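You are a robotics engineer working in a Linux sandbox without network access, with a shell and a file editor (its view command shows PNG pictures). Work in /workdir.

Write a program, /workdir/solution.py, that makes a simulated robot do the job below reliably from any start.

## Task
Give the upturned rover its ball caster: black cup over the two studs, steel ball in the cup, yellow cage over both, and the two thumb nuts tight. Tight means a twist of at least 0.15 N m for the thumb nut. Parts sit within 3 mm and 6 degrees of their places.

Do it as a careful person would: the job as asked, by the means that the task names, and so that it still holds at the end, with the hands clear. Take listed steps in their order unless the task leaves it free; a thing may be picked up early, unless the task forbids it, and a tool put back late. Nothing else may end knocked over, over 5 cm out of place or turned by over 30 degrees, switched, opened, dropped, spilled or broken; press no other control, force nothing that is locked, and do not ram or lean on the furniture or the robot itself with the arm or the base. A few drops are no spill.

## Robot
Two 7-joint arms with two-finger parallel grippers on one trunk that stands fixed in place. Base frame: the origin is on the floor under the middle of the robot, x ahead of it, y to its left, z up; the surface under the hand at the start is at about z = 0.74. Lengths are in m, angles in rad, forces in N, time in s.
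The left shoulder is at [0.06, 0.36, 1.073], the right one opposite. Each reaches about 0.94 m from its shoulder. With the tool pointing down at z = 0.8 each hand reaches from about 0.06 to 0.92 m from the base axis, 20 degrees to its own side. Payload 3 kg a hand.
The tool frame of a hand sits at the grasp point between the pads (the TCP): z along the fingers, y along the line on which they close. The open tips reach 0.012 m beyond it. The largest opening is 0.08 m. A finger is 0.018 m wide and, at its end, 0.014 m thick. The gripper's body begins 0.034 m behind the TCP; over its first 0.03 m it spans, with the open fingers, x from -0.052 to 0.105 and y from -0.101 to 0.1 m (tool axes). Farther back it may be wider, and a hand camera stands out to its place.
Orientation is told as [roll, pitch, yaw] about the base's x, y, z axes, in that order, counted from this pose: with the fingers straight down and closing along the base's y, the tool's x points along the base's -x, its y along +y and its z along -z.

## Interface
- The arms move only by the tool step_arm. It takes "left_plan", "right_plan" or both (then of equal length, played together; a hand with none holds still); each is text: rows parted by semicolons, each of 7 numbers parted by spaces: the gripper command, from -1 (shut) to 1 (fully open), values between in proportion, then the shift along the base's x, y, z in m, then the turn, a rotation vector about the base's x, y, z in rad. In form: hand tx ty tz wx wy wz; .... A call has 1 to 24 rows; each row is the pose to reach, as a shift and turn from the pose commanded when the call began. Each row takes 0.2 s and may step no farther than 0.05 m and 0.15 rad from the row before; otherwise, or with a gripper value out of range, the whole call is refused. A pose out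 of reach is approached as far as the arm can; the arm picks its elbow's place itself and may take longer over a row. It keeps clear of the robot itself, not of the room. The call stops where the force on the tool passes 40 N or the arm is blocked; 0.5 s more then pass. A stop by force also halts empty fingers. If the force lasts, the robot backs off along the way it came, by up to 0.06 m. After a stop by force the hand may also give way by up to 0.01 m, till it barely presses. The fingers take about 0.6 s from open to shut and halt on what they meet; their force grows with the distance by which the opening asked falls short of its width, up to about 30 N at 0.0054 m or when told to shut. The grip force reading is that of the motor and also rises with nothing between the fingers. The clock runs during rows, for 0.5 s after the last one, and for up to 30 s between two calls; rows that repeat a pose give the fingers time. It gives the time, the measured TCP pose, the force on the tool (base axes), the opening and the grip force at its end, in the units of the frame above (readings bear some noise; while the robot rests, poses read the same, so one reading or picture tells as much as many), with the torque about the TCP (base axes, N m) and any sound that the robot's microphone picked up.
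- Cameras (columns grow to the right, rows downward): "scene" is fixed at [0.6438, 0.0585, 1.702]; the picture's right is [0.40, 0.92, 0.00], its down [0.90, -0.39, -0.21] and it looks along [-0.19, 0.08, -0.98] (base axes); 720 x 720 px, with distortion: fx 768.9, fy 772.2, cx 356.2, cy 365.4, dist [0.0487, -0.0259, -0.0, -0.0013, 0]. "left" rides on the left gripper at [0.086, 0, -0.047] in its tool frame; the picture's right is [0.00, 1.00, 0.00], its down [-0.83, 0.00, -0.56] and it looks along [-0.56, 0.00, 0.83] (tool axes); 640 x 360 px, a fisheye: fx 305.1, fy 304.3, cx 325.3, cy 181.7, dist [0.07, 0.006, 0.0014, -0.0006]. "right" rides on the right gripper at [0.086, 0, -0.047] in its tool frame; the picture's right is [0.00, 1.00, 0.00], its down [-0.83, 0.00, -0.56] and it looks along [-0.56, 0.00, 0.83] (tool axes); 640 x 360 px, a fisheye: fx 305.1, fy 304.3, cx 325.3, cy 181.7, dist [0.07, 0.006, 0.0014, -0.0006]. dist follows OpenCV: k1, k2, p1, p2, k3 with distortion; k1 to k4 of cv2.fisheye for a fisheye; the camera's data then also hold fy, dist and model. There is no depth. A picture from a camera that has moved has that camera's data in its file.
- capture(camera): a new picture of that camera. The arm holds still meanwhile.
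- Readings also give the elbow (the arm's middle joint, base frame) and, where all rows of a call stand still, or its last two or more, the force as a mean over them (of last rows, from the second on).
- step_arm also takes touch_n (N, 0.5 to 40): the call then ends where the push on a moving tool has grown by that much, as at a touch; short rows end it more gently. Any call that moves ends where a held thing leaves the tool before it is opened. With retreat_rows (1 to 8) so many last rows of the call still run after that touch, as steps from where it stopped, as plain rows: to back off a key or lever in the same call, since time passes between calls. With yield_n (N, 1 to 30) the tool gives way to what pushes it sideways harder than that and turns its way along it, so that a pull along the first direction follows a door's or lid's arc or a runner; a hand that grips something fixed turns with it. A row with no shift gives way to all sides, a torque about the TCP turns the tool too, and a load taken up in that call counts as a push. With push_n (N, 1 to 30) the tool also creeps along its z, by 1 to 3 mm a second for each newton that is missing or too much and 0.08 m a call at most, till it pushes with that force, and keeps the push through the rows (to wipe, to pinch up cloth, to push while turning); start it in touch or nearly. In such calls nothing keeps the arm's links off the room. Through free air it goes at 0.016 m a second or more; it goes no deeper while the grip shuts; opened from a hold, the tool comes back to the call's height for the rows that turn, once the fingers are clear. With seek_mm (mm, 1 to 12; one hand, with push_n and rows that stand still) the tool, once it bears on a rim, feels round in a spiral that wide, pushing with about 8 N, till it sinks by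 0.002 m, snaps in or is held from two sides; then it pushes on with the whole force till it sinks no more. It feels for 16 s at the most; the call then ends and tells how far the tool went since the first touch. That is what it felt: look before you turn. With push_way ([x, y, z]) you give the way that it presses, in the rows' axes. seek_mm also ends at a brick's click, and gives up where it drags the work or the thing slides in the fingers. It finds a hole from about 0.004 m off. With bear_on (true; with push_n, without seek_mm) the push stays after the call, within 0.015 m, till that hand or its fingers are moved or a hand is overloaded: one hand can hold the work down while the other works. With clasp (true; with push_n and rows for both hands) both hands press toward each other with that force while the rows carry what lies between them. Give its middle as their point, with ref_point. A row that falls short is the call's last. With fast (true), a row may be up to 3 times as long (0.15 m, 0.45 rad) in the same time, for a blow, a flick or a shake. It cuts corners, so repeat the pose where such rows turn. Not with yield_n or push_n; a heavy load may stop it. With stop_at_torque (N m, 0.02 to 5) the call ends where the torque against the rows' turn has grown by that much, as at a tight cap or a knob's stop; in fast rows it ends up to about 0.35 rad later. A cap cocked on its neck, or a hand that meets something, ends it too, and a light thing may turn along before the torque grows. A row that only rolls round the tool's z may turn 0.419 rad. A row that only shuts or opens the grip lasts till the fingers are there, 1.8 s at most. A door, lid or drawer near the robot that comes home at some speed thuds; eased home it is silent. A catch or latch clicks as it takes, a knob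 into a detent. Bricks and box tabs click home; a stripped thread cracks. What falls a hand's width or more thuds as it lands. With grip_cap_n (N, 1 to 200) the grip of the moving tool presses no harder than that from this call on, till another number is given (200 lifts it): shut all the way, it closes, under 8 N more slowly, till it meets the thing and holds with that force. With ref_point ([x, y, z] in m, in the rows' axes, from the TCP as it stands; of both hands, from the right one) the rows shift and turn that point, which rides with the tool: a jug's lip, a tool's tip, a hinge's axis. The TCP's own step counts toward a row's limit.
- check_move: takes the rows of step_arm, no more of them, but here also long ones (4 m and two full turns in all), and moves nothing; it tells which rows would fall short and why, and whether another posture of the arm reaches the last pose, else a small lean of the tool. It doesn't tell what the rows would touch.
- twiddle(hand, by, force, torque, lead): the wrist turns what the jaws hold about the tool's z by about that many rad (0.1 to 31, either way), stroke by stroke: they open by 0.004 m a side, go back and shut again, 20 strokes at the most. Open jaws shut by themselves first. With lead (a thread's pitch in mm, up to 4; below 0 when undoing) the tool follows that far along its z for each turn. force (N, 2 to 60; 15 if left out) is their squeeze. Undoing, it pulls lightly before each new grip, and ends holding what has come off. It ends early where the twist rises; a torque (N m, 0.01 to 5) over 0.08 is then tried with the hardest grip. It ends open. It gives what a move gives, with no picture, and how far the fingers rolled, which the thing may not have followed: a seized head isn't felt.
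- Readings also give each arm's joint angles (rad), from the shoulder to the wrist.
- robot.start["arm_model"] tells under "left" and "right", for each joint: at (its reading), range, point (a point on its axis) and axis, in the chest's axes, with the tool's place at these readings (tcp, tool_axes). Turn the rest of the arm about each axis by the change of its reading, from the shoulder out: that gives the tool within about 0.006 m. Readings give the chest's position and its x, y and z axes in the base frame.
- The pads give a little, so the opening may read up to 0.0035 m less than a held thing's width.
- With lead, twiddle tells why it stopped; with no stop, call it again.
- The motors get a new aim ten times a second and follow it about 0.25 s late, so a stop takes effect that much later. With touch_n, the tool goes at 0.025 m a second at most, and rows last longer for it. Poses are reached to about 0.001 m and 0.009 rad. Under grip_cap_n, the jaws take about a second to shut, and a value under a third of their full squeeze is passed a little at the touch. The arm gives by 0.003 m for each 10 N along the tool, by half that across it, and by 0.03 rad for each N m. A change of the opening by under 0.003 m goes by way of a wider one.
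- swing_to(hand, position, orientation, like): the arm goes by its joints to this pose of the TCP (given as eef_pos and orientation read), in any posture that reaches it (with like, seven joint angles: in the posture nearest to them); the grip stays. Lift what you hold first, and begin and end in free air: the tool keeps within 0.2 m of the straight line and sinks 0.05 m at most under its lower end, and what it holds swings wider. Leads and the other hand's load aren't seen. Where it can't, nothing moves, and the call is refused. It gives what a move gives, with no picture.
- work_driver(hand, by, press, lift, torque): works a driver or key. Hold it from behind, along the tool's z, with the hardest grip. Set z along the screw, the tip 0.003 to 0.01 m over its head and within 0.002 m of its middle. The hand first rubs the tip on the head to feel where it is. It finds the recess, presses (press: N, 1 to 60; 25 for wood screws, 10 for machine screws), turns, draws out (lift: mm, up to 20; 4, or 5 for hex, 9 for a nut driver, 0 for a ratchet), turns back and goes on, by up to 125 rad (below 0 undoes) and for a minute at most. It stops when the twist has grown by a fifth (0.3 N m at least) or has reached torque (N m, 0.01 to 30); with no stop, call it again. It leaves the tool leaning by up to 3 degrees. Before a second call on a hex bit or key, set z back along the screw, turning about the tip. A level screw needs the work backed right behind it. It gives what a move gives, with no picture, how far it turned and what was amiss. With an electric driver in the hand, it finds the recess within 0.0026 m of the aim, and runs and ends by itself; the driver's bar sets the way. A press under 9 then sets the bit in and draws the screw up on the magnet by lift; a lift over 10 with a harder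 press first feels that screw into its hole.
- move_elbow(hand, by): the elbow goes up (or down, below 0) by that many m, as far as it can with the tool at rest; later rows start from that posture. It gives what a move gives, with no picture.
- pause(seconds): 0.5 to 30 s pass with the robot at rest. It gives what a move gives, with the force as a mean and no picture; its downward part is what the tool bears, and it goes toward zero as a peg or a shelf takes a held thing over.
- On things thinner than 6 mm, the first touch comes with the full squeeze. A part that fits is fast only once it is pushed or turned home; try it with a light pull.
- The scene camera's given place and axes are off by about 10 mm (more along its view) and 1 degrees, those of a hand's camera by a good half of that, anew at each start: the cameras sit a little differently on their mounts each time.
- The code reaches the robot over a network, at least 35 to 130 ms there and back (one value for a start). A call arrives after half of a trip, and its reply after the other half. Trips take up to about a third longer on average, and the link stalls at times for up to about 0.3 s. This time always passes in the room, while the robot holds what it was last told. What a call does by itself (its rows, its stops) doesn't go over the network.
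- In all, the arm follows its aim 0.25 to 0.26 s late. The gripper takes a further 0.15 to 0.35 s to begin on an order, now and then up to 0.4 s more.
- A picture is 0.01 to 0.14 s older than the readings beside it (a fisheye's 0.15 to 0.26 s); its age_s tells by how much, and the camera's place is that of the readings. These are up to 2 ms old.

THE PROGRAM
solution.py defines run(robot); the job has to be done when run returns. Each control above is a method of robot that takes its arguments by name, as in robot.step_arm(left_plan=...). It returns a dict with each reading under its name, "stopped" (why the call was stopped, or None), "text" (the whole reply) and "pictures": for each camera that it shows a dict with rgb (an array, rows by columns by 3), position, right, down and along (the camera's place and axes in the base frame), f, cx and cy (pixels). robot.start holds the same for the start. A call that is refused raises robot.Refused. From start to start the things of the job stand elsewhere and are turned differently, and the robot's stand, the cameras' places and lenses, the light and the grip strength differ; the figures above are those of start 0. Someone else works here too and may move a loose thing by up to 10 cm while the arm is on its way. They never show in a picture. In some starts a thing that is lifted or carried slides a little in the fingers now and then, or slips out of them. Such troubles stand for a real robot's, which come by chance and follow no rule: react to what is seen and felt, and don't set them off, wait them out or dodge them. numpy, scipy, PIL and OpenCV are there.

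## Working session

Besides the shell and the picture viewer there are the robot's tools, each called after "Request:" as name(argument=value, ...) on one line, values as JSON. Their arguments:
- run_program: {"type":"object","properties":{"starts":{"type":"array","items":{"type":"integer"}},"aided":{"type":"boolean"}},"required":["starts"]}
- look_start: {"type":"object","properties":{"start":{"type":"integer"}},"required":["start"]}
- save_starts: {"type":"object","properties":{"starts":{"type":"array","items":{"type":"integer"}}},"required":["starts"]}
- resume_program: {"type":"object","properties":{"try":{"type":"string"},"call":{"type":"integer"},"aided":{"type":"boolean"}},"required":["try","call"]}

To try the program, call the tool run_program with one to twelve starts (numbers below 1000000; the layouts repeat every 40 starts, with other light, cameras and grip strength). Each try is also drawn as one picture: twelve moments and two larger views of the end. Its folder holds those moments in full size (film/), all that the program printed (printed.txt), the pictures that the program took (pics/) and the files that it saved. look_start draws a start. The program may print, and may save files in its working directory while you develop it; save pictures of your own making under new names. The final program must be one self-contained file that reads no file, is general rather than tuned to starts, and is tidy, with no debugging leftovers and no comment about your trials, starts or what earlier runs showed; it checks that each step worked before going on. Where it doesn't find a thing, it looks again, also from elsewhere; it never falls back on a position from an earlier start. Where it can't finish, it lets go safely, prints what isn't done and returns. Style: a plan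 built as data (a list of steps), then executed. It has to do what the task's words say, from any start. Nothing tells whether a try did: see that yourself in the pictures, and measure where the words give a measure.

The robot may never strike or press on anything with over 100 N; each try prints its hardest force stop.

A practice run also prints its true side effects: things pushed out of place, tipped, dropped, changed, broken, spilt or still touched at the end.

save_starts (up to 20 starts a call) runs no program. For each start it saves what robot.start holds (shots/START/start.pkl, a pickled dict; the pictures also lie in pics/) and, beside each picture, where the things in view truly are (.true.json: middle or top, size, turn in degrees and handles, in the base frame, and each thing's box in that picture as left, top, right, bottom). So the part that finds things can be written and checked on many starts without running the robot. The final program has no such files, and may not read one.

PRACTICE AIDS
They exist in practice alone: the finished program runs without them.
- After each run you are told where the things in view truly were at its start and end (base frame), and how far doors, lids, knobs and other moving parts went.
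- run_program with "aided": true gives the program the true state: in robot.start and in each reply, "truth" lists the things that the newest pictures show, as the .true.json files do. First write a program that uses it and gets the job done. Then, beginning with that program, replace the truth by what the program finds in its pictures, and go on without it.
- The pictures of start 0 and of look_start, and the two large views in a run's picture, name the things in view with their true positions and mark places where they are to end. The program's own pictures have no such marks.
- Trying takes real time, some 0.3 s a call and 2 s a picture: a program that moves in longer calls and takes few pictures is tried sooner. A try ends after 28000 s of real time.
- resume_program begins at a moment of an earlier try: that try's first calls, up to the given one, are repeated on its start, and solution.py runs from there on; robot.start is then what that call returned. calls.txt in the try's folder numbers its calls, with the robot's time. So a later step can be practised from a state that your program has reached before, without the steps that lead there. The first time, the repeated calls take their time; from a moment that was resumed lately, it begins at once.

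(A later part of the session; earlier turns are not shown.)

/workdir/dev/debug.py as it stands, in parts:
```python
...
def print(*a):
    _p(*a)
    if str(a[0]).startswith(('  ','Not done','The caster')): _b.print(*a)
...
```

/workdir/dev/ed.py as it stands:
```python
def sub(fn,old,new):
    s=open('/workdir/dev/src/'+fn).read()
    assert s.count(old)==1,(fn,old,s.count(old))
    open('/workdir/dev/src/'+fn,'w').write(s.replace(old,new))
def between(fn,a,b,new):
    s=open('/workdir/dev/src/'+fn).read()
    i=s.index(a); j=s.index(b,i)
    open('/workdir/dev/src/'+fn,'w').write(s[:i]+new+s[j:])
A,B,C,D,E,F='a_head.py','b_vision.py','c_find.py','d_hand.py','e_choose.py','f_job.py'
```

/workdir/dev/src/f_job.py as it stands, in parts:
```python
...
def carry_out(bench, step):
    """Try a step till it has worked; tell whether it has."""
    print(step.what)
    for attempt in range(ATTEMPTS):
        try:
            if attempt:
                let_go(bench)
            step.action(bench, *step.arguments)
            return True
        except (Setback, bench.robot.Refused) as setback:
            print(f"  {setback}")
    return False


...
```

```bash
cd /workdir && cat dev/src/e_choose.py; cat dev/build.sh
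```

```text
# ---------------------------------------------------------------- choosing grasps and places

# The height of the grasp point over a part's underside, and the part's width there.
Hold = namedtuple("Hold", "height width")
HOLDS = {"cup": Hold(0.020, 2 * BOSS["cup"].radius), "cage": Hold(0.023, 2 * BOSS["cage"].radius),
         "ball": Hold(0.018, 2 * BALL_RADIUS), "nut": Hold(0.014, 2 * NUT_RADIUS)}
FINGER_PLAY = 0.011
LEANS = (0.0, 0.2, -0.2, 0.4, -0.32, 0.55)
RIGHTING_ROLL = 0.9
PALM_POINTS = np.concatenate([solid_points(solid, 0.008) for solid in PALM])

# Costs count the millimetres by which a hand lacks its margin from other things.
HAND_MARGIN = 0.006
RELAY_COST, DECK_COST = 3.5, 6.0

Grasp = namedtuple("Grasp", "cost hand pose direct")


def grasp_pose(part, turn, lean):
    """The hand round the part, raised so that a leaning fingertip comes no lower."""
    pose = part.pose @ Pose.turned((HOLDS[part.kind].height - 0.006) * UP, turn, lean)
    rise = 0.0 if part.kind == "ball" else 0.009 * abs(np.sin(lean))
    return (pose @ Pose(0.006 * UP)).shifted(rise * UP)


class Surroundings:
    """What a hand has to keep clear of while it holds a part on the table."""

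    def __init__(self, part, things, ground, span):
        self.kind, self.ground, self.span = part.kind, ground, span
        self.others = [thing for thing in things if thing is not part]
        fingers = finger_solids(HOLDS[part.kind].width + FINGER_PLAY)
        self.fingers = np.concatenate([solid_points(solid, 0.005) for solid in fingers])
        sole = fingers[0]._replace(half_x=0.011, half_y=0.010, top=fingers[0].bottom)
        self.tips = np.array([solid_points(sole, 0.002) * (1, side, 1) for side in (-1, 1)])

    def crowding(self, pose):
        fingers, palm = pose.to_world(self.fingers), pose.to_world(PALM_POINTS)
        points = np.concatenate([fingers, palm])
        gap = min([HAND_MARGIN] + [other.distance(points, with_space_below=True).min()
                                   for other in self.others
                                   if flat_distance(other.position, pose.origin) < 0.33])
        tips = self.ground.under(pose.to_world(self.tips)).mean(axis=1).max()
        palm_in_clutter = self.ground.under(palm - 0.003 * UP).sum()
        too_low = max(0.0, TABLE_Z + 0.025 - palm[:, 2].min())
        astray = max(0.0, self.span[0] - palm[:, 1].min(), palm[:, 1].max() - self.span[1])
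        return (1000 * (HAND_MARGIN - gap) + 22 * tips + 1.2 * np.sqrt(palm_in_clutter)
                + 150 * too_low + 100 * astray)


def awkwardness(hand, pose):
    spare = hand.spare_reach(pose.origin, pose.axes[:, 2])
    return 80 * max(0.0, 0.025 - spare) + 0.15 * abs(wrap(pose.yaw - hand.outward(pose.origin)))


def best_grasp(part, hands, placers, surroundings, failed=(), relay_cost=RELAY_COST, leans=LEANS):
    """The cheapest way to pick the part up; it is direct if that hold can also fit the part."""
    grasps = []
    for lean in leans:
        for turn in YAWS:
            pose = grasp_pose(part, turn, lean)
            able = [hand for hand in hands if hand.reaches(pose)]
            if not able:
                continue
            cost = surroundings.crowding(pose) + 2.5 * abs(lean)
            if part.kind in PLATES:
                cost += 3.0 * min(abs(np.sin(turn)), 0.6)
            for other in failed:
                cost += 3.0 * ramp(abs(pose.axes[:, 1] @ other.axes[:, 1]), 0.7, 1.0)
                cost += 3.0 * ramp(pose.axes[:, 0] @ other.axes[:, 0], 0.7, 1.0)
            for hand in able:
                direct = hand in placers and (lean == 0.0 or part.kind == "ball")
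                relays = 0 if direct else 1 if hand in placers else 1.1
                grasps.append(Grasp(cost + awkwardness(hand, pose) + relay_cost * relays,
                                    hand, pose, direct))
    return min(grasps, key=lambda grasp: grasp.cost, default=None)


def best_righting_grasp(plate, hands, surroundings):
    """A grasp of the boss of a plate on its edge that leaves the hand room to roll it over."""
    boss = plate.pose.to_world((HOLDS[plate.kind].height + 0.002) * UP)
    poses = [Pose.turned(boss, bearing(plate.pose.axes[:, 2]) + turn, lean) @ Pose(0.006 * UP)
             for turn, lean in ((np.pi, -RIGHTING_ROLL / 3), (0.0, 2 * RIGHTING_ROLL / 3))]
    return min((Grasp(surroundings.crowding(pose) + awkwardness(hand, pose), hand, pose, False)
                for pose in poses for hand in hands if hand.reaches(pose)),
               key=lambda grasp: grasp.cost, default=None)


def free_places(part, receiver, surroundings):
    """Some bare spots that bring the part within the receiving hand's reach, or nearer to it."""
    ground = surroundings.ground
    points = ground.grid.points(TABLE_Z + BOARD_HEIGHT / 2)[::4, ::4].reshape(-1, 3)
    spine = np.linspace(-0.05, 0.05, 5) if part.kind in PLATES else np.zeros(1)
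    gap = np.min([other.distance(points, with_space_below=True)
                  for other in surroundings.others if other.kind in ("rover", "cage")], axis=0)
    spare = receiver.spare_reach(points + 0.015 * UP)
    cost = (400 * np.maximum(0.0, 0.02 - spare) + 40 * np.maximum(0.0, 0.08 - gap)
            + 60 * np.maximum(0.0, 0.06 - ground.grid.read(ground.inland, points))
            + 3 * np.linalg.norm(points - part.position, axis=1))
    cost[spare < min(LEAST_SPARE_REACH, receiver.spare_reach(part.position) + 0.03)] = np.inf
    places = [(DECK_COST, Pose(middle(other), other.pose.axes)) for other in surroundings.others
              if other.kind == "rover" and part.kind != "ball"]
    for yaw in YAWS[:12:2] if part.kind in PLATES else [0.0]:
        room = ground.grid.read(ground.room, points[:, None] + spine[:, None] * heading(yaw)).min(1)
        costs = np.where(room > 0.027, cost + 150 * np.maximum(0.0, 0.04 - room), np.inf)
        for _ in range(8 if part.kind in PLATES else 30):
            best = costs.argmin()
            if np.isfinite(costs[best]):
                places.append((costs[best], Pose.turned(points[best], yaw)))
                costs[np.linalg.norm(points - points[best], axis=1) < 0.025] = np.inf
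    return sorted(places, key=lambda place: place[0])


def best_set_down(part, grasp, receiver, surroundings):
    """The pose in which the grasping hand should leave the part for an easy, upright hold.

    A plate that lay on its side is left leaning on its lower edge, and sinks flat from there.
    """
    grip = grasp.pose.inverse() @ part.pose
    if part.on_its_side:
        edge = Pose([0.0, -PLATE_HALF_WIDTH, 0.0])
        grip = grip @ edge.nudged([0, 0, 0, RIGHTING_ROLL - part.pose.slant, 0, 0]) @ edge.inverse()
    best_cost, best_pose = np.inf, None
    for cost, place in free_places(part, receiver, surroundings):
        if cost >= best_cost:
            break
        poses = [place @ Pose.turned(np.zeros(3), turn) @ grip.inverse()
                 for turn in (YAWS[::12] if part.kind in PLATES else YAWS)]
        options = [(surroundings.crowding(pose) + awkwardness(grasp.hand, pose), pose)
                   for pose in poses if grasp.hand.reaches(pose)]
        if options:
            giving, pose = min(options, key=lambda option: option[0])
            taking = best_grasp(Thing(part.kind, place), [receiver], [receiver], surroundings,
                                leans=[0.0])
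            cost += giving + (taking.cost if taking else 2 * RELAY_COST)
            if cost < best_cost:
                best_cost, best_pose = cost, pose
    return best_pose


def best_tipping(nut, hands, surroundings):
    """A hand and its way from round a nut on its rim, along the nut's axis and slightly up."""
    centre = nut.pose.to_world(NUT_HEIGHT / 2 * UP)
    ground, options = surroundings.ground, []
    for way in (nut.pose.axes[:, 2], -nut.pose.axes[:, 2]):
        room = ground.grid.read(ground.room, centre + 0.02 * way)
        for turn in (np.pi / 2, -np.pi / 2):
            start = Pose.turned(centre + (FINGERTIP + 0.003) * UP, bearing(way) + turn)
            end = start.shifted(0.028 * way + 0.008 * UP)
            cost = surroundings.crowding(start) + surroundings.crowding(end) - 300 * min(room, 0.02)
            options += [(cost + awkwardness(hand, start), hand, start, end)
                        for hand in hands if hand.reaches(start) and hand.reaches(end)]
    if not options:
        raise Setback("the nut stands on its rim out of reach")
    return min(options, key=lambda option: option[0])[1:]


def best_rover_shift(rover, hands, things, ground, away_from=None):
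    """A short slide over bare table that leaves both studs within reach and a part clear."""
    footprint = rover.pose.to_world(np.concatenate(
        [solid_points(solid._replace(bottom=-DECK_HEIGHT, top=-DECK_HEIGHT), 0.008)
         for solid in (DECK, *WHEELS)]))
    corners = rover.pose.to_world(solid_points(DECK, 0.2))
    studs = rover.pose.to_world([(x, 0.0, STUD_HEIGHT) for x in (-STUD_X, 0.0, STUD_X)])
    least_inland = min(0.0, ground.grid.read(ground.inland, corners).min())
    best_cost, best_shift = np.inf, None
    for shift in Grid.around(np.zeros(2), 0.14, 0.01).points(0.0).reshape(-1, 3):
        spare = np.max([hand.spare_reach(studs + shift) for hand in hands], axis=0).min()
        inland = ground.grid.read(ground.inland, corners + shift).min()
        if spare < LEAST_SPARE_REACH + 0.008 or inland < least_inland:
            continue
        swept = np.concatenate([footprint + shift / 2, footprint + shift])
        swept = swept[rover.distance(swept, with_space_below=True) > 0.005]
        gap = min([1.0] + [thing.distance(swept).min(initial=1.0) for thing in things])
        cost = (30 * np.linalg.norm(shift) + 150 * max(0.0, 0.025 - spare)
                + 0.2 * ground.under(swept + 0.002 * UP).sum() + 30 * max(0.0, 0.06 - gap))
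        if away_from:
            cost += 150 * max(0.0, 0.10 - away_from.distance(footprint + shift).min())
        if gap > 0.008 and cost < best_cost:
            best_cost, best_shift = cost, shift
    return best_shift


#!/bin/bash
cd /workdir
cat dev/src/*.py > solution.py
[ "$1" = final ] || cat dev/debug.py >> solution.py
python3 -c "import ast;ast.parse(open('solution.py').read())" && wc -l solution.py
```

```bash
cd /workdir/dev && python - <<'E'
from ed import *
sub(F,'''    """Try a step till it has worked; tell whether it has."""''','''    """Try a step till it has worked, letting go after any fault; tell whether it has worked."""''')
sub(F,'''        except (Setback, bench.robot.Refused) as setback:
            print(f"  {setback}")
    return False''','''        except Exception as fault:
            print(f"  {fault}")
    return False''')
E
cd /workdir && dev/build.sh && cat dev/debug.py | head -120
```

```text
2175 solution.py


# ======== dev wrapper
import sys as _sys, time as _time, builtins as _b
_logf=open('log.txt','w')
def _p(*a): _b.print(*a,file=_logf,flush=True)
def print(*a):
    _p(*a)
    if str(a[0]).startswith(('  ','Not done','The caster')): _b.print(*a)
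np.set_printoptions(precision=4, suppress=True, linewidth=200)
_NAME={'rover':'upturned rover','cup':'caster cup','cage':'caster cage','nut':'thumb nut','ball':'steel ball'}
class _Spy:
    def __init__(s, robot):
        s._r=robot; s.start=robot.start; s.Refused=robot.Refused; s.n=0; s.t=0; s.truth=robot.start.get('truth') or []; s.log=open('calls_log.txt','w'); s.seen={}
    def __getattr__(s,k):
        f=getattr(s._r,k)
        def g(**kw):
            s.n+=1; r=f(**kw); s.t=r.get('t',s.t)
            if r.get('truth'): s.truth=r['truth']
            h='left' if 'left_plan' in kw else 'right' if 'right_plan' in kw else None
            extra=[l for l in r['text'].split('\n') if l and not l.startswith(('left_','right_','chest','t:')) and 'joints allow' not in l] if k!='capture' else ''
            o={a:b for a,b in kw.items() if not a.endswith('plan')}
            line=f"#{s.n} t={s.t} {k} {o} "
            if h: line+=f"{h} rows={kw[h+'_plan'].count(';')+1} p={r[h+'_eef_pos']} o={r[h+'_orientation']} F={r[h+'_force']} T={r[h+'_wrist_torque']} w={r[h+'_grip_width']} J={r[h+'_joint angles']} E={r[h+'_elbow']} "
            s.log.write(line+str(extra)+'\n'); s.log.flush()
            if extra and not (r.get('stopped') and 'touch' in str(r['stopped']) and len(extra)==1): _p('    ',f'#{s.n} t={s.t}',str(extra)[:260])
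            if k=='capture':
                for p in r['pictures'].values(): p['tag']=f"{int(s.t):03d}{kw['camera'][0]}"
            return r
        return g
_spy=None; _fits=[]
_fit=fit
def fit(thing,views,spread,others=(),**kw):
    r=_fit(thing,views,spread,others,**kw)
    if not _sys._getframe(1).f_code.co_name.startswith('<') and _sys._getframe(1).f_code.co_name not in ('best','fit_on_edge','fit_propped','fit_on_rim'): _note(thing,views,spread,others,kw,r,_sys._getframe(1).f_code.co_name,_sys._getframe(2).f_code.co_name)
    return r
def _wrapfit(name):
    f=globals()[name]
    def g(thing,view,others):
        r=f(thing,view,others); _note(thing,[view],UPRIGHT,others,{},r,name,'tilted'); return r
    globals()[name]=g
_wrapfit('fit_on_rim'); _wrapfit('fit_propped'); _wrapfit('fit_on_edge')
TILTED_FITS={k:tuple(globals()[f.__name__] for f in v) for k,v in TILTED_FITS.items()}
def _note(thing,views,spread,others,kw,r,who,who2):
    T=[t for t in _spy.truth if t['name']==_NAME[thing.kind] and 'foot_top_z' in t]; e=''
    if T:
        def err(t):
            p=Pose.turned(t['centre'],np.radians(t.get('yaw',0)))
            o=at_height(p.to_world([0,-.056,0]),.79) if thing.kind=='rover' else at_height(p.origin,t['foot_top_z'][0])
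            return (r.pose.origin-o)*1000
        e=' err '+str(np.round(min(map(err,T),key=np.linalg.norm),1))
    _p(f"      fit {who2}/{who} {thing.kind} {[v.lens.get('tag') for v in views]} sup {r.support:.2f} at {r.pose.origin} yaw {r.pose.yaw:.3f} sl {r.pose.slant:.3f} moved {np.round(1000*(r.pose.origin-thing.position),1)}{e}"+(f" mount {views[0].mount.error}" if 'apparent' in kw else ''))
    _fits.append(dict(who=who,who2=who2,kind=thing.kind,pose=(thing.pose.origin,thing.pose.axes),out=(r.pose.origin,r.pose.axes),sup=r.support,spread=spread,kw={k:v for k,v in kw.items() if k!='apparent'},
        others=[(o.kind,o.pose.origin,o.pose.axes) for o in others],truth=T,
        views=[(v.lens.get('tag'),np.array(v.lens['position']),v.mount.error.copy(),np.packbits(v.usable)) for v in views]))
    return r
_fb=fit_ball
def fit_ball(thing,views):
    r=_fb(thing,views)
    if len(views)>1:
        T=[t for t in _spy.truth if t['name']=='steel ball']
        _p(f"      ball {[v.lens.get('tag') for v in views]} sup {r.support:.2f} at {r.pose.origin} moved {np.round(1000*(r.pose.origin-thing.position),1)} err {T and np.round(1000*(r.pose.origin+BALL_RADIUS*UP-T[0]['centre']),1)}")
    return r
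_cf=close_fit
def close_fit(thing,views,spread,others=()):
    global fit
    keep,fit=fit,_fit
    try: r=_cf(thing,views,spread,others)
    finally: fit=keep
    _note(thing,views,spread,others,{},r,_sys._getframe(1).f_code.co_name,_sys._getframe(2).f_code.co_name); return r
_bg=best_grasp
def best_grasp(part,hands,placers,surroundings,*a,**kw):
    g=_bg(part,hands,placers,surroundings,*a,**kw)
    if g and len(hands)==2: _p(f"    grasp #{_spy.n} {part.kind} {g.hand.name} cost {g.cost:.1f} crowd {surroundings.crowding(g.pose):.1f} yaw {g.pose.yaw:.2f} lean {-np.arcsin(g.pose.axes[2,0]):.2f} direct {g.direct}")
    return g
_sd=best_set_down
def best_set_down(*a):
    p=_sd(*a); _p('    set down at',p and p.origin); return p
_rs=best_rover_shift
def best_rover_shift(*a):
    p=_rs(*a); _p('    rover shift',p); return p
_co=carry_out
def carry_out(bench,step):
    _p(f'== #{_spy.n} t={_spy.t}'); return _co(bench,step)
_run=run
def run(robot):
    global _spy
    import pickle,gzip
    _spy=_Spy(robot)
    try: _run(_spy)
    finally:
        pickle.dump(_fits,gzip.open('fits.pkl.gz','wb')); _p('end',_spy.n,_spy.t)
```

Request:
run_program(starts=[177,178,179,180,181,182,183,184,185,186,187,188])

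```text
start 177: the program ran to its end; ended at 953 s after 516 calls; force stops 0; side effects: none; picture: runs/045_start177/film.png
truly, at the start (base frame, m): upturned rover middle [0.691, -0.193, 0.787], turned -76.0 degrees; caster cup middle [0.714, 0.279, 0.757], turned -93.0 degrees; steel ball middle [0.596, 0.189, 0.758], turned 175.0 degrees; caster cage middle [0.624, 0.284, 0.763], turned -93.0 degrees; thumb nut middle [0.642, 0.062, 0.746], turned -101.0 degrees; thumb nut middle [0.716, -0.003, 0.746], turned -158.0 degrees; caster parts board middle [0.664, 0.242, 0.745], turned -93.0 degrees; forty-tooth gear middle [0.88, 0.129, 0.747], turned -126.0 degrees
truly, at the end (base frame, m): upturned rover middle [0.691, -0.193, 0.787], turned -76.0 degrees; caster cup middle [0.637, -0.205, 0.802], turned -76.0 degrees; steel ball middle [0.637, -0.205, 0.822], turned -156.0 degrees; caster cage middle [0.624, 0.283, 0.763], turned -93.0 degrees; thumb nut middle [0.642, 0.062, 0.746], turned -101.0 degrees; thumb nut middle [0.716, -0.003, 0.746], turned -158.0 degrees
truly, parts that move: generator crank turns from 0 (shut) to 360 (open) degrees: -0 at the start, -0 to -0 on the way, -0 at the end; top drawer slides from 0 (shut) to 380 (open) mm: 0 at the start, 0 to 0 on the way, 0 at the end; main mouse second button slides from 0 (shut) to 1 (open) mm: -0 at the start, -0 to -0 on the way, -0 at the end; main mouse wheel turns from 0 (shut) to 360 (open) degrees: -0 at the start, -0 to -0 on the way, -0 at the end; main mouse main button slides from 0 (shut) to 1 (open) mm: -0 at the start, -0 to -0 on the way, -0 at the end; tower power button slides from 0 (shut) to 2 (open) mm: -0 at the start, -0 to -0 on the way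, -0 at the end; eject button slides from 0 (shut) to 2 (open) mm: -0 at the start, -0 to -0 on the way, -0 at the end; disc tray slides from 0 (shut) to 140 (open) mm: 0 at the start, 0 to 0 on the way, 0 at the end
  the cage slipped out
  the cage is not where it was
  no cage is to be seen
  the cage is not where it was
  no cage is to be seen
  the cage is not where it was
  no hand can bring the cage to the rover
  no cage is to be seen
Not done: put the cage over both; put the first nut on its stud; tighten the first nut; put the second nut on its stud; tighten the second nut

start 178: the program ran to its end; ended at 609 s after 313 calls; force stops 0; side effects: none; picture: runs/045_start178/film.png
truly, at the start (base frame, m): upturned rover middle [0.582, -0.136, 0.787], turned -157.0 degrees; caster cup middle [0.646, 0.201, 0.757], turned -91.0 degrees; steel ball middle [0.671, 0.094, 0.758], turned 148.0 degrees; caster cage middle [0.556, 0.203, 0.763], turned -91.0 degrees; thumb nut middle [0.472, 0.09, 0.746], turned 134.0 degrees; thumb nut middle [0.472, 0.281, 0.746], turned 8.0 degrees; eject button middle [0.741, 0.471, 1.014], slid to -0.0 (shut 0.0, open 0.002); caster parts board middle [0.598, 0.162, 0.745], turned -91.0 degrees; fifteen-hole beam middle [0.778, 0.234, 0.749], turned -88.0 degrees; memory stick middle [0.734, 0.334, 0.744], turned -70.0 degrees; eleven-hole beam middle [0.806, 0.24, 0.749], turned -91.0 degrees; beams tray middle [0.82, 0.24, 0.76], turned -90.0 degrees; disc tray middle [0.808, 0.532, 1.036], slid to 0.0 (shut 0.0, open 0.14); forty-tooth gear middle [0.78, 0.079, 0.747], turned -126.0 degrees; programming lead plug middle [0.732, 0.569, 0.968], turned -90.0 degrees; thirteen-hole beam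 middle [0.834, 0.249, 0.749], turned -91.0 degrees
truly, at the end (base frame, m): upturned rover middle [0.581, -0.138, 0.787], turned -156.0 degrees; caster cup middle [0.558, -0.086, 0.802], turned 23.0 degrees; steel ball middle [0.558, -0.086, 0.822], turned -6.0 degrees; caster cage middle [0.558, -0.086, 0.814], turned -157.0 degrees; thumb nut middle [0.606, -0.066, 0.808], turned 121.0 degrees; thumb nut middle [0.511, -0.108, 0.808], turned -82.0 degrees; main mouse middle [0.616, 0.524, 0.761], turned -48.0 degrees; hard mouse pad middle [0.587, 0.543, 0.741], turned -87.0 degrees; main mouse main button middle [0.626, 0.553, 0.767], slid to -0.0 (shut 0.0, open 0.001); main mouse wheel middle [0.637, 0.543, 0.767], turned to -0.0 degrees (shut 0.0, open 360.0); main mouse second button middle [0.646, 0.531, 0.767], slid to -0.0 (shut 0.0, open 0.001); tower power button middle [0.741, 0.53, 0.854], slid to -0.0 (shut 0.0, open 0.002)
truly, parts that move: eject button slides from 0 (shut) to 2 (open) mm: -0 at the start, -0 to -0 on the way, -0 at the end; disc tray slides from 0 (shut) to 140 (open) mm: 0 at the start, 0 to 0 on the way, 0 at the end; main mouse main button slides from 0 (shut) to 1 (open) mm: -0 at the start, -0 to -0 on the way, -0 at the end; main mouse wheel turns from 0 (shut) to 360 (open) degrees: -0 at the start, -0 to -0 on the way, -0 at the end; main mouse second button slides from 0 (shut) to 1 (open) mm: -0 at the start, -0 to -0 on the way, -0 at the end; tower power button slides from 0 (shut) to 2 (open) mm: -0 at the start, -0 to -0 on the way, -0 at the end
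  the first nut holds against 0.33 N m, 0.0 mm above the cage
  the second nut holds against 0.26 N m, 0.1 mm above the cage
The caster is fitted and both nuts are tight.

start 179: the program ran to its end; ended at 543 s after 319 calls; force stops 0; side effects: none; picture: runs/045_start179/film.png
truly, at the start (base frame, m): upturned rover middle [0.698, -0.016, 0.787], turned 151.0 degrees; caster cup middle [0.704, 0.307, 0.757], turned -54.0 degrees; steel ball middle [0.807, 0.317, 0.753], turned -75.0 degrees; caster cage middle [0.574, 0.252, 0.758], turned 92.0 degrees; thumb nut middle [0.701, 0.177, 0.751], turned -123.0 degrees; thumb nut middle [0.76, 0.197, 0.751], turned 13.0 degrees; caster parts board middle [0.69, 0.26, 0.745], turned -90.0 degrees; nine-hole beam middle [0.86, -0.26, 0.745], turned -28.0 degrees; model wheel middle [0.894, -0.1, 0.755], turned -58.0 degrees; wheels tray middle [0.92, -0.1, 0.76], turned -90.0 degrees; model wheel middle [0.946, -0.16, 0.755], turned -62.0 degrees; thirty-six-tooth gear middle [0.88, 0.061, 0.747], turned -78.0 degrees; model wheel middle [0.946, -0.04, 0.755], turned -52.0 degrees; thirty-six-tooth gear middle [0.89, -0.34, 0.743], turned -90.0 degrees
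truly, at the end (base frame, m): upturned rover middle [0.699, -0.015, 0.787], turned 151.0 degrees; caster cup middle [0.726, 0.034, 0.802], turned -29.0 degrees; steel ball middle [0.726, 0.034, 0.822], turned 168.0 degrees; caster cage middle [0.726, 0.034, 0.814], turned -29.0 degrees; thumb nut middle [0.772, 0.009, 0.808], turned -120.0 degrees; thumb nut middle [0.681, 0.059, 0.808], turned 57.0 degrees
truly, parts that move: main mouse second button slides from 0 (shut) to 1 (open) mm: -0 at the start, -0 to -0 on the way, -0 at the end; main mouse wheel turns from 0 (shut) to 360 (open) degrees: -0 at the start, -0 to -0 on the way, -0 at the end; main mouse main button slides from 0 (shut) to 1 (open) mm: -0 at the start, -0 to -0 on the way, -0 at the end
  the first nut holds against 0.33 N m, -0.0 mm above the cage
  the second nut holds against 0.27 N m, -0.0 mm above the cage
The caster is fitted and both nuts are tight.

start 180: the program ran to its end; ended at 742 s after 428 calls; force stops 0; side effects: none; picture: runs/045_start180/film.png
truly, at the start (base frame, m): upturned rover middle [0.778, -0.176, 0.787], turned -80.0 degrees; caster cup middle [0.817, 0.163, 0.757], turned -84.0 degrees; steel ball middle [0.638, 0.135, 0.753], turned -71.0 degrees; caster cage middle [0.723, 0.178, 0.763], turned -84.0 degrees; thumb nut middle [0.638, -0.103, 0.746], turned 85.0 degrees; thumb nut middle [0.623, 0.209, 0.746], turned 164.0 degrees; hard mouse pad middle [0.737, 0.543, 0.741], turned -87.0 degrees
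truly, at the end (base frame, m): upturned rover middle [0.775, -0.175, 0.787], turned -82.0 degrees; caster cup middle [0.72, -0.184, 0.802], turned 99.0 degrees; steel ball middle [0.72, -0.184, 0.822], turned -62.0 degrees; caster cage middle [0.72, -0.184, 0.814], turned -81.0 degrees; thumb nut middle [0.712, -0.132, 0.808], turned -174.0 degrees; thumb nut middle [0.727, -0.235, 0.808], turned -137.0 degrees
truly, parts that move: main mouse second button slides from 0 (shut) to 1 (open) mm: -0 at the start, -0 to -0 on the way, -0 at the end; main mouse wheel turns from 0 (shut) to 360 (open) degrees: -0 at the start, -0 to -0 on the way, -0 at the end; main mouse main button slides from 0 (shut) to 1 (open) mm: -0 at the start, -0 to -0 on the way, -0 at the end
  the first nut holds against 0.28 N m, 0.0 mm above the cage
  the second nut holds against 0.27 N m, -0.2 mm above the cage
The caster is fitted and both nuts are tight.

start 181: the program ran to its end; ended at 843 s after 484 calls; force stops 0; side effects: none; picture: runs/045_start181/film.png
truly, at the start (base frame, m): upturned rover middle [0.634, -0.087, 0.787], turned -89.0 degrees; caster cup middle [0.567, 0.294, 0.757], turned -29.0 degrees; steel ball middle [0.545, 0.137, 0.758], turned 108.0 degrees; caster cage middle [0.713, 0.25, 0.758], turned -88.0 degrees; thumb nut middle [0.499, -0.058, 0.746], turned -93.0 degrees; thumb nut middle [0.627, 0.186, 0.751], turned 61.0 degrees; caster parts board middle [0.573, 0.225, 0.745], turned -88.0 degrees; nine-hole beam middle [0.76, -0.31, 0.745], turned -28.0 degrees; memory stick middle [0.734, 0.384, 0.744], turned -70.0 degrees; fifteen-hole beam middle [0.778, 0.284, 0.749], turned -88.0 degrees; model wheel middle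 [0.794, -0.15, 0.755], turned -58.0 degrees; forty-tooth gear middle [0.78, 0.129, 0.747], turned -126.0 degrees; eleven-hole beam middle [0.806, 0.29, 0.749], turned -91.0 degrees; wheels tray middle [0.82, -0.15, 0.76], turned -90.0 degrees; twenty-four-tooth gear middle [0.78, 0.07, 0.747], turned -50.0 degrees; model wheel middle [0.846, -0.21, 0.755], turned -62.0 degrees
truly, at the end (base frame, m): upturned rover middle [0.632, -0.086, 0.787], turned -89.0 degrees; caster cup middle [0.576, -0.087, 0.802], turned -89.0 degrees; steel ball middle [0.576, -0.087, 0.822], turned 139.0 degrees; caster cage middle [0.577, -0.087, 0.814], turned -89.0 degrees; thumb nut middle [0.575, -0.035, 0.808], turned -18.0 degrees; thumb nut middle [0.577, -0.139, 0.808], turned -23.0 degrees; main mouse middle [0.616, 0.574, 0.761], turned -48.0 degrees; hard mouse pad middle [0.587, 0.593, 0.741], turned -87.0 degrees; caster parts board middle [0.573, 0.225, 0.745], turned -88.0 degrees; main mouse second button middle [0.646, 0.581, 0.767], slid to -0.0 (shut 0.0, open 0.001)
truly, parts that move: main mouse main button slides from 0 (shut) to 1 (open) mm: -0 at the start, -0 to -0 on the way, -0 at the end; main mouse wheel turns from 0 (shut) to 360 (open) degrees: -0 at the start, -0 to -0 on the way, -0 at the end; main mouse second button slides from 0 (shut) to 1 (open) mm: -0 at the start, -0 to -0 on the way, -0 at the end; tower power button slides from 0 (shut) to 2 (open) mm: -0 at the start, -0 to -0 on the way, -0 at the end
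  the cup is not where it was
  the nut slipped out
  the nut slipped out
  the first nut does not take the thread; turning it over
  the first nut holds against 0.30 N m, 0.3 mm above the cage
  the second nut holds against 0.38 N m, -0.2 mm above the cage
The caster is fitted and both nuts are tight.

start 182: the program ran to its end; ended at 560 s after 319 calls; force stops 0; side effects: none; picture: runs/045_start182/film.png
truly, at the start (base frame, m): upturned rover middle [0.602, -0.112, 0.787], turned -13.0 degrees; caster cup middle [0.65, 0.27, 0.757], turned -90.0 degrees; steel ball middle [0.702, 0.059, 0.753], turned -97.0 degrees; caster cage middle [0.548, 0.25, 0.763], turned -90.0 degrees; thumb nut middle [0.468, 0.136, 0.746], turned 158.0 degrees; thumb nut middle [0.494, 0.359, 0.746], turned -53.0 degrees; eject button middle [0.741, 0.521, 1.014], slid to -0.0 (shut 0.0, open 0.002); model wheel middle [0.794, -0.15, 0.755], turned -58.0 degrees; nine-hole beam middle [0.76, -0.31, 0.745], turned -28.0 degrees; wheels tray middle [0.82, -0.15, 0.76], turned -90.0 degrees; model wheel middle [0.846, -0.21, 0.755], turned -62.0 degrees; model wheel middle [0.846, -0.09, 0.755], turned -52.0 degrees; caster parts board middle [0.59, 0.21, 0.745], turned -90.0 degrees; disc tray middle [0.808, 0.582, 1.036], slid to 0.0 (shut 0.0, open 0.14); thirty-six-tooth gear middle [0.79, -0.39, 0.743], turned -90.0 degrees; programming lead plug middle [0.732, 0.619, 0.968], turned -90.0 degrees
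truly, at the end (base frame, m): upturned rover middle [0.599, -0.111, 0.787], turned -14.0 degrees; caster cup middle [0.585, -0.165, 0.802], turned -14.0 degrees; steel ball middle [0.585, -0.165, 0.822], turned -52.0 degrees; caster cage middle [0.585, -0.166, 0.814], turned -14.0 degrees; thumb nut middle [0.534, -0.153, 0.808], turned 125.0 degrees; thumb nut middle [0.635, -0.178, 0.808], turned -34.0 degrees; main mouse middle [0.616, 0.574, 0.761], turned -48.0 degrees; hard mouse pad middle [0.587, 0.593, 0.741], turned -87.0 degrees; main mouse second button middle [0.646, 0.581, 0.767], slid to -0.0 (shut 0.0, open 0.001); caster parts board middle [0.59, 0.21, 0.745], turned -90.0 degrees
truly, parts that move: eject button slides from 0 (shut) to 2 (open) mm: -0 at the start, -0 to -0 on the way, -0 at the end; disc tray slides from 0 (shut) to 140 (open) mm: 0 at the start, 0 to 0 on the way, 0 at the end; main mouse main button slides from 0 (shut) to 1 (open) mm: -0 at the start, -0 to -0 on the way, -0 at the end; main mouse wheel turns from 0 (shut) to 360 (open) degrees: -0 at the start, -0 to -0 on the way, -0 at the end; main mouse second button slides from 0 (shut) to 1 (open) mm: -0 at the start, -0 to -0 on the way, -0 at the end; tower power button slides from 0 (shut) to 2 (open) mm: -0 at the start, -0 to -0 on the way, -0 at the end
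  the first nut holds against 0.25 N m, 0.1 mm above the cage
  the second nut holds against 0.25 N m, -0.1 mm above the cage
The caster is fitted and both nuts are tight.

start 183: the program ran to its end; ended at 806 s after 451 calls; force stops 0; side effects: none; picture: runs/045_start183/film.png
truly, at the start (base frame, m): upturned rover middle [0.675, -0.081, 0.787], turned 78.0 degrees; caster cup middle [0.759, 0.35, 0.752], turned -93.0 degrees; steel ball middle [0.756, 0.162, 0.753], turned -66.0 degrees; caster cage middle [0.666, 0.32, 0.763], turned 107.0 degrees; thumb nut middle [0.592, 0.374, 0.751], turned -123.0 degrees; thumb nut middle [0.534, 0.284, 0.746], turned 11.0 degrees; nine-hole beam middle [0.81, -0.26, 0.745], turned -28.0 degrees; caster parts board middle [0.64, 0.26, 0.745], turned -90.0 degrees; model wheel middle [0.844, -0.1, 0.755], turned -58.0 degrees; wheels tray middle [0.87, -0.1, 0.76], turned -90.0 degrees; model wheel middle [0.896, -0.16, 0.755], turned -62.0 degrees; thirty-six-tooth gear middle [0.84, -0.34, 0.743], turned -90.0 degrees; thirty-six-tooth gear middle [0.83, 0.061, 0.747], turned -78.0 degrees; model wheel middle [0.896, -0.04, 0.755], turned -52.0 degrees
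truly, at the end (base frame, m): upturned rover middle [0.675, -0.082, 0.787], turned 77.0 degrees; caster cup middle [0.73, -0.094, 0.802], turned -102.0 degrees; steel ball middle [0.73, -0.094, 0.822], turned -21.0 degrees; caster cage middle [0.73, -0.094, 0.814], turned 78.0 degrees; thumb nut middle [0.741, -0.043, 0.808], turned 21.0 degrees; thumb nut middle [0.718, -0.145, 0.808], turned -29.0 degrees
truly, parts that move: main mouse second button slides from 0 (shut) to 1 (open) mm: -0 at the start, -0 to -0 on the way, -0 at the end; main mouse wheel turns from 0 (shut) to 360 (open) degrees: -0 at the start, -0 to -0 on the way, -0 at the end; main mouse main button slides from 0 (shut) to 1 (open) mm: -0 at the start, -0 to -0 on the way, -0 at the end; tower power button slides from 0 (shut) to 2 (open) mm: -0 at the start, -0 to -0 on the way, -0 at the end
  the cage is not where it was
  the first nut holds against 0.36 N m, 0.1 mm above the cage
  the second nut holds against 0.28 N m, 0.0 mm above the cage
The caster is fitted and both nuts are tight.

start 184: the program ran to its end; ended at 639 s after 372 calls; force stops 0; side effects: none; picture: runs/045_start184/film.png
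truly, at the start (base frame, m): upturned rover middle [0.687, -0.133, 0.787], turned 177.0 degrees; caster cup middle [0.738, 0.25, 0.757], turned -90.0 degrees; steel ball middle [0.82, 0.203, 0.753], turned 105.0 degrees; caster cage middle [0.646, 0.233, 0.763], turned 91.0 degrees; thumb nut middle [0.585, 0.185, 0.746], turned 11.0 degrees; thumb nut middle [0.622, -0.004, 0.746], turned -126.0 degrees; caster parts board middle [0.69, 0.21, 0.745], turned -90.0 degrees
truly, at the end (base frame, m): upturned rover middle [0.687, -0.132, 0.787], turned 178.0 degrees; caster cup middle [0.69, -0.077, 0.802], turned -3.0 degrees; steel ball middle [0.69, -0.077, 0.822], turned 30.0 degrees; caster cage middle [0.69, -0.077, 0.814], turned 177.0 degrees; thumb nut middle [0.638, -0.074, 0.808], turned -10.0 degrees; thumb nut middle [0.742, -0.079, 0.808], turned -163.0 degrees
truly, parts that move: main mouse second button slides from 0 (shut) to 1 (open) mm: -0 at the start, -0 to -0 on the way, -0 at the end; main mouse wheel turns from 0 (shut) to 360 (open) degrees: -0 at the start, -0 to -0 on the way, -0 at the end; main mouse main button slides from 0 (shut) to 1 (open) mm: -0 at the start, -0 to -0 on the way, -0 at the end
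  the first nut holds against 0.20 N m, 0.1 mm above the cage
  the second nut holds against 0.25 N m, -0.0 mm above the cage
The caster is fitted and both nuts are tight.

start 185: the program ran to its end; ended at 569 s after 344 calls; force stops 0; side effects: none; picture: runs/045_start185/film.png
truly, at the start (base frame, m): upturned rover middle [0.676, -0.033, 0.787], turned -82.0 degrees; caster cup middle [0.659, 0.325, 0.757], turned -92.0 degrees; steel ball middle [0.541, 0.062, 0.753], turned -101.0 degrees; caster cage middle [0.569, 0.328, 0.763], turned -92.0 degrees; thumb nut middle [0.739, 0.324, 0.746], turned 74.0 degrees; thumb nut middle [0.542, 0.224, 0.751], turned 9.0 degrees; caster parts board middle [0.61, 0.287, 0.745], turned -92.0 degrees; memory stick middle [0.784, 0.434, 0.744], turned -70.0 degrees; nine-hole beam middle [0.81, -0.26, 0.745], turned -28.0 degrees; fifteen-hole beam middle [0.828, 0.334, 0.749], turned -88.0 degrees; model wheel middle [0.844, -0.1, 0.755], turned -58.0 degrees
truly, at the end (base frame, m): upturned rover middle [0.675, -0.029, 0.787], turned -85.0 degrees; caster cup middle [0.62, -0.034, 0.802], turned -84.0 degrees; steel ball middle [0.62, -0.034, 0.822], turned -97.0 degrees; caster cage middle [0.619, -0.035, 0.814], turned -84.0 degrees; thumb nut middle [0.624, -0.086, 0.808], turned -29.0 degrees; thumb nut middle [0.615, 0.018, 0.808], turned -97.0 degrees; caster parts board middle [0.61, 0.287, 0.745], turned -92.0 degrees
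truly, parts that move: main mouse second button slides from 0 (shut) to 1 (open) mm: -0 at the start, -0 to -0 on the way, -0 at the end; main mouse wheel turns from 0 (shut) to 360 (open) degrees: -0 at the start, -0 to -0 on the way, -0 at the end; main mouse main button slides from 0 (shut) to 1 (open) mm: -0 at the start, -0 to -0 on the way, -0 at the end; tower power button slides from 0 (shut) to 2 (open) mm: -0 at the start, -0 to -0 on the way, -0 at the end
  the first nut holds against 0.21 N m, 0.1 mm above the cage
  the second nut holds against 0.20 N m, -0.1 mm above the cage
The caster is fitted and both nuts are tight.

start 186: the program ran to its end; ended at 662 s after 397 calls; force stops 0; side effects: none; picture: runs/045_start186/film.png
truly, at the start (base frame, m): upturned rover middle [0.686, -0.122, 0.787], turned 144.0 degrees; caster cup middle [0.71, 0.211, 0.757], turned -107.0 degrees; steel ball middle [0.749, 0.04, 0.753], turned -39.0 degrees; caster cage middle [0.633, 0.252, 0.763], turned -90.0 degrees; thumb nut middle [0.815, 0.321, 0.746], turned -161.0 degrees; thumb nut middle [0.655, 0.111, 0.751], turned 35.0 degrees; caster parts board middle [0.674, 0.212, 0.745], turned -90.0 degrees; eject button middle [0.841, 0.521, 1.014], slid to -0.0 (shut 0.0, open 0.002)
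truly, at the end (base frame, m): upturned rover middle [0.686, -0.124, 0.787], turned 145.0 degrees; caster cup middle [0.718, -0.077, 0.802], turned 145.0 degrees; steel ball middle [0.718, -0.077, 0.822], turned -74.0 degrees; caster cage middle [0.718, -0.077, 0.814], turned -35.0 degrees; thumb nut middle [0.676, -0.048, 0.808], turned -157.0 degrees; thumb nut middle [0.761, -0.108, 0.808], turned 128.0 degrees
truly, parts that move: eject button slides from 0 (shut) to 2 (open) mm: -0 at the start, -0 to -0 on the way, -0 at the end; main mouse second button slides from 0 (shut) to 1 (open) mm: -0 at the start, -0 to -0 on the way, -0 at the end; main mouse wheel turns from 0 (shut) to 360 (open) degrees: -0 at the start, -0 to -0 on the way, -0 at the end; main mouse main button slides from 0 (shut) to 1 (open) mm: -0 at the start, -0 to -0 on the way, -0 at the end; tower power button slides from 0 (shut) to 2 (open) mm: -0 at the start, -0 to -0 on the way, -0 at the end
  the nut is not where it was
  the first nut holds against 0.32 N m, -0.0 mm above the cage
  the hand touched something beside the nut; choosing another grasp
  the second nut holds against 0.29 N m, -0.0 mm above the cage
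The caster is fitted and both nuts are tight.

start 187: the program ran to its end; ended at 812 s after 486 calls; force stops 0; side effects: none; picture: runs/045_start187/film.png
truly, at the start (base frame, m): upturned rover middle [0.745, -0.125, 0.787], turned -162.0 degrees; caster cup middle [0.816, 0.236, 0.757], turned -85.0 degrees; steel ball middle [0.791, 0.109, 0.758], turned 105.0 degrees; caster cage middle [0.726, 0.228, 0.763], turned -85.0 degrees; thumb nut middle [0.628, 0.105, 0.746], turned 25.0 degrees; thumb nut middle [0.631, 0.019, 0.746], turned -108.0 degrees; caster parts board middle [0.772, 0.192, 0.745], turned -85.0 degrees; nine-hole beam middle [0.91, -0.31, 0.745], turned -28.0 degrees; model wheel middle [0.944, -0.15, 0.755], turned -58.0 degrees
truly, at the end (base frame, m): upturned rover middle [0.746, -0.122, 0.787], turned -162.0 degrees; caster cup middle [0.729, -0.069, 0.802], turned -162.0 degrees; steel ball middle [0.729, -0.069, 0.822], turned 94.0 degrees; caster cage middle [0.729, -0.07, 0.814], turned 18.0 degrees; thumb nut middle [0.68, -0.085, 0.808], turned 42.0 degrees; thumb nut middle [0.779, -0.053, 0.808], turned -75.0 degrees
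truly, parts that move: main mouse second button slides from 0 (shut) to 1 (open) mm: -0 at the start, -0 to -0 on the way, -0 at the end; main mouse wheel turns from 0 (shut) to 360 (open) degrees: -0 at the start, -0 to -0 on the way, -0 at the end; main mouse main button slides from 0 (shut) to 1 (open) mm: -0 at the start, -0 to -0 on the way, -0 at the end
  the cage does not show in its place
  the first nut holds against 0.34 N m, -0.0 mm above the cage
  the nut slipped out
  the second nut holds against 0.27 N m, -0.0 mm above the cage
The caster is fitted and both nuts are tight.

start 188: the program ran to its end; ended at 664 s after 378 calls; force stops 0; side effects: none; picture: runs/045_start188/film.png
truly, at the start (base frame, m): upturned rover middle [0.775, -0.052, 0.787], turned -98.0 degrees; caster cup middle [0.761, 0.271, 0.757], turned -89.0 degrees; steel ball middle [0.859, 0.204, 0.753], turned -5.0 degrees; caster cage middle [0.671, 0.269, 0.763], turned -89.0 degrees; thumb nut middle [0.752, 0.16, 0.751], turned -168.0 degrees; thumb nut middle [0.644, -0.026, 0.746], turned -12.0 degrees; caster parts board middle [0.714, 0.23, 0.745], turned -89.0 degrees
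truly, at the end (base frame, m): upturned rover middle [0.776, -0.049, 0.787], turned -98.0 degrees; caster cup middle [0.72, -0.043, 0.802], turned -97.0 degrees; steel ball middle [0.72, -0.043, 0.822], turned -12.0 degrees; caster cage middle [0.72, -0.043, 0.814], turned -97.0 degrees; thumb nut middle [0.727, 0.01, 0.808], turned 130.0 degrees; thumb nut middle [0.713, -0.093, 0.808], turned 123.0 degrees
truly, parts that move: main mouse second button slides from 0 (shut) to 1 (open) mm: -0 at the start, -0 to -0 on the way, -0 at the end; main mouse wheel turns from 0 (shut) to 360 (open) degrees: -0 at the start, -0 to -0 on the way, -0 at the end; main mouse main button slides from 0 (shut) to 1 (open) mm: -0 at the start, -0 to -0 on the way, -0 at the end; tower power button slides from 0 (shut) to 2 (open) mm: -0 at the start, -0 to -0 on the way, -0 at the end
  the first nut holds against 0.31 N m, -0.0 mm above the cage
  the second nut holds against 0.35 N m, -0.1 mm above the cage
The caster is fitted and both nuts are tight.
```

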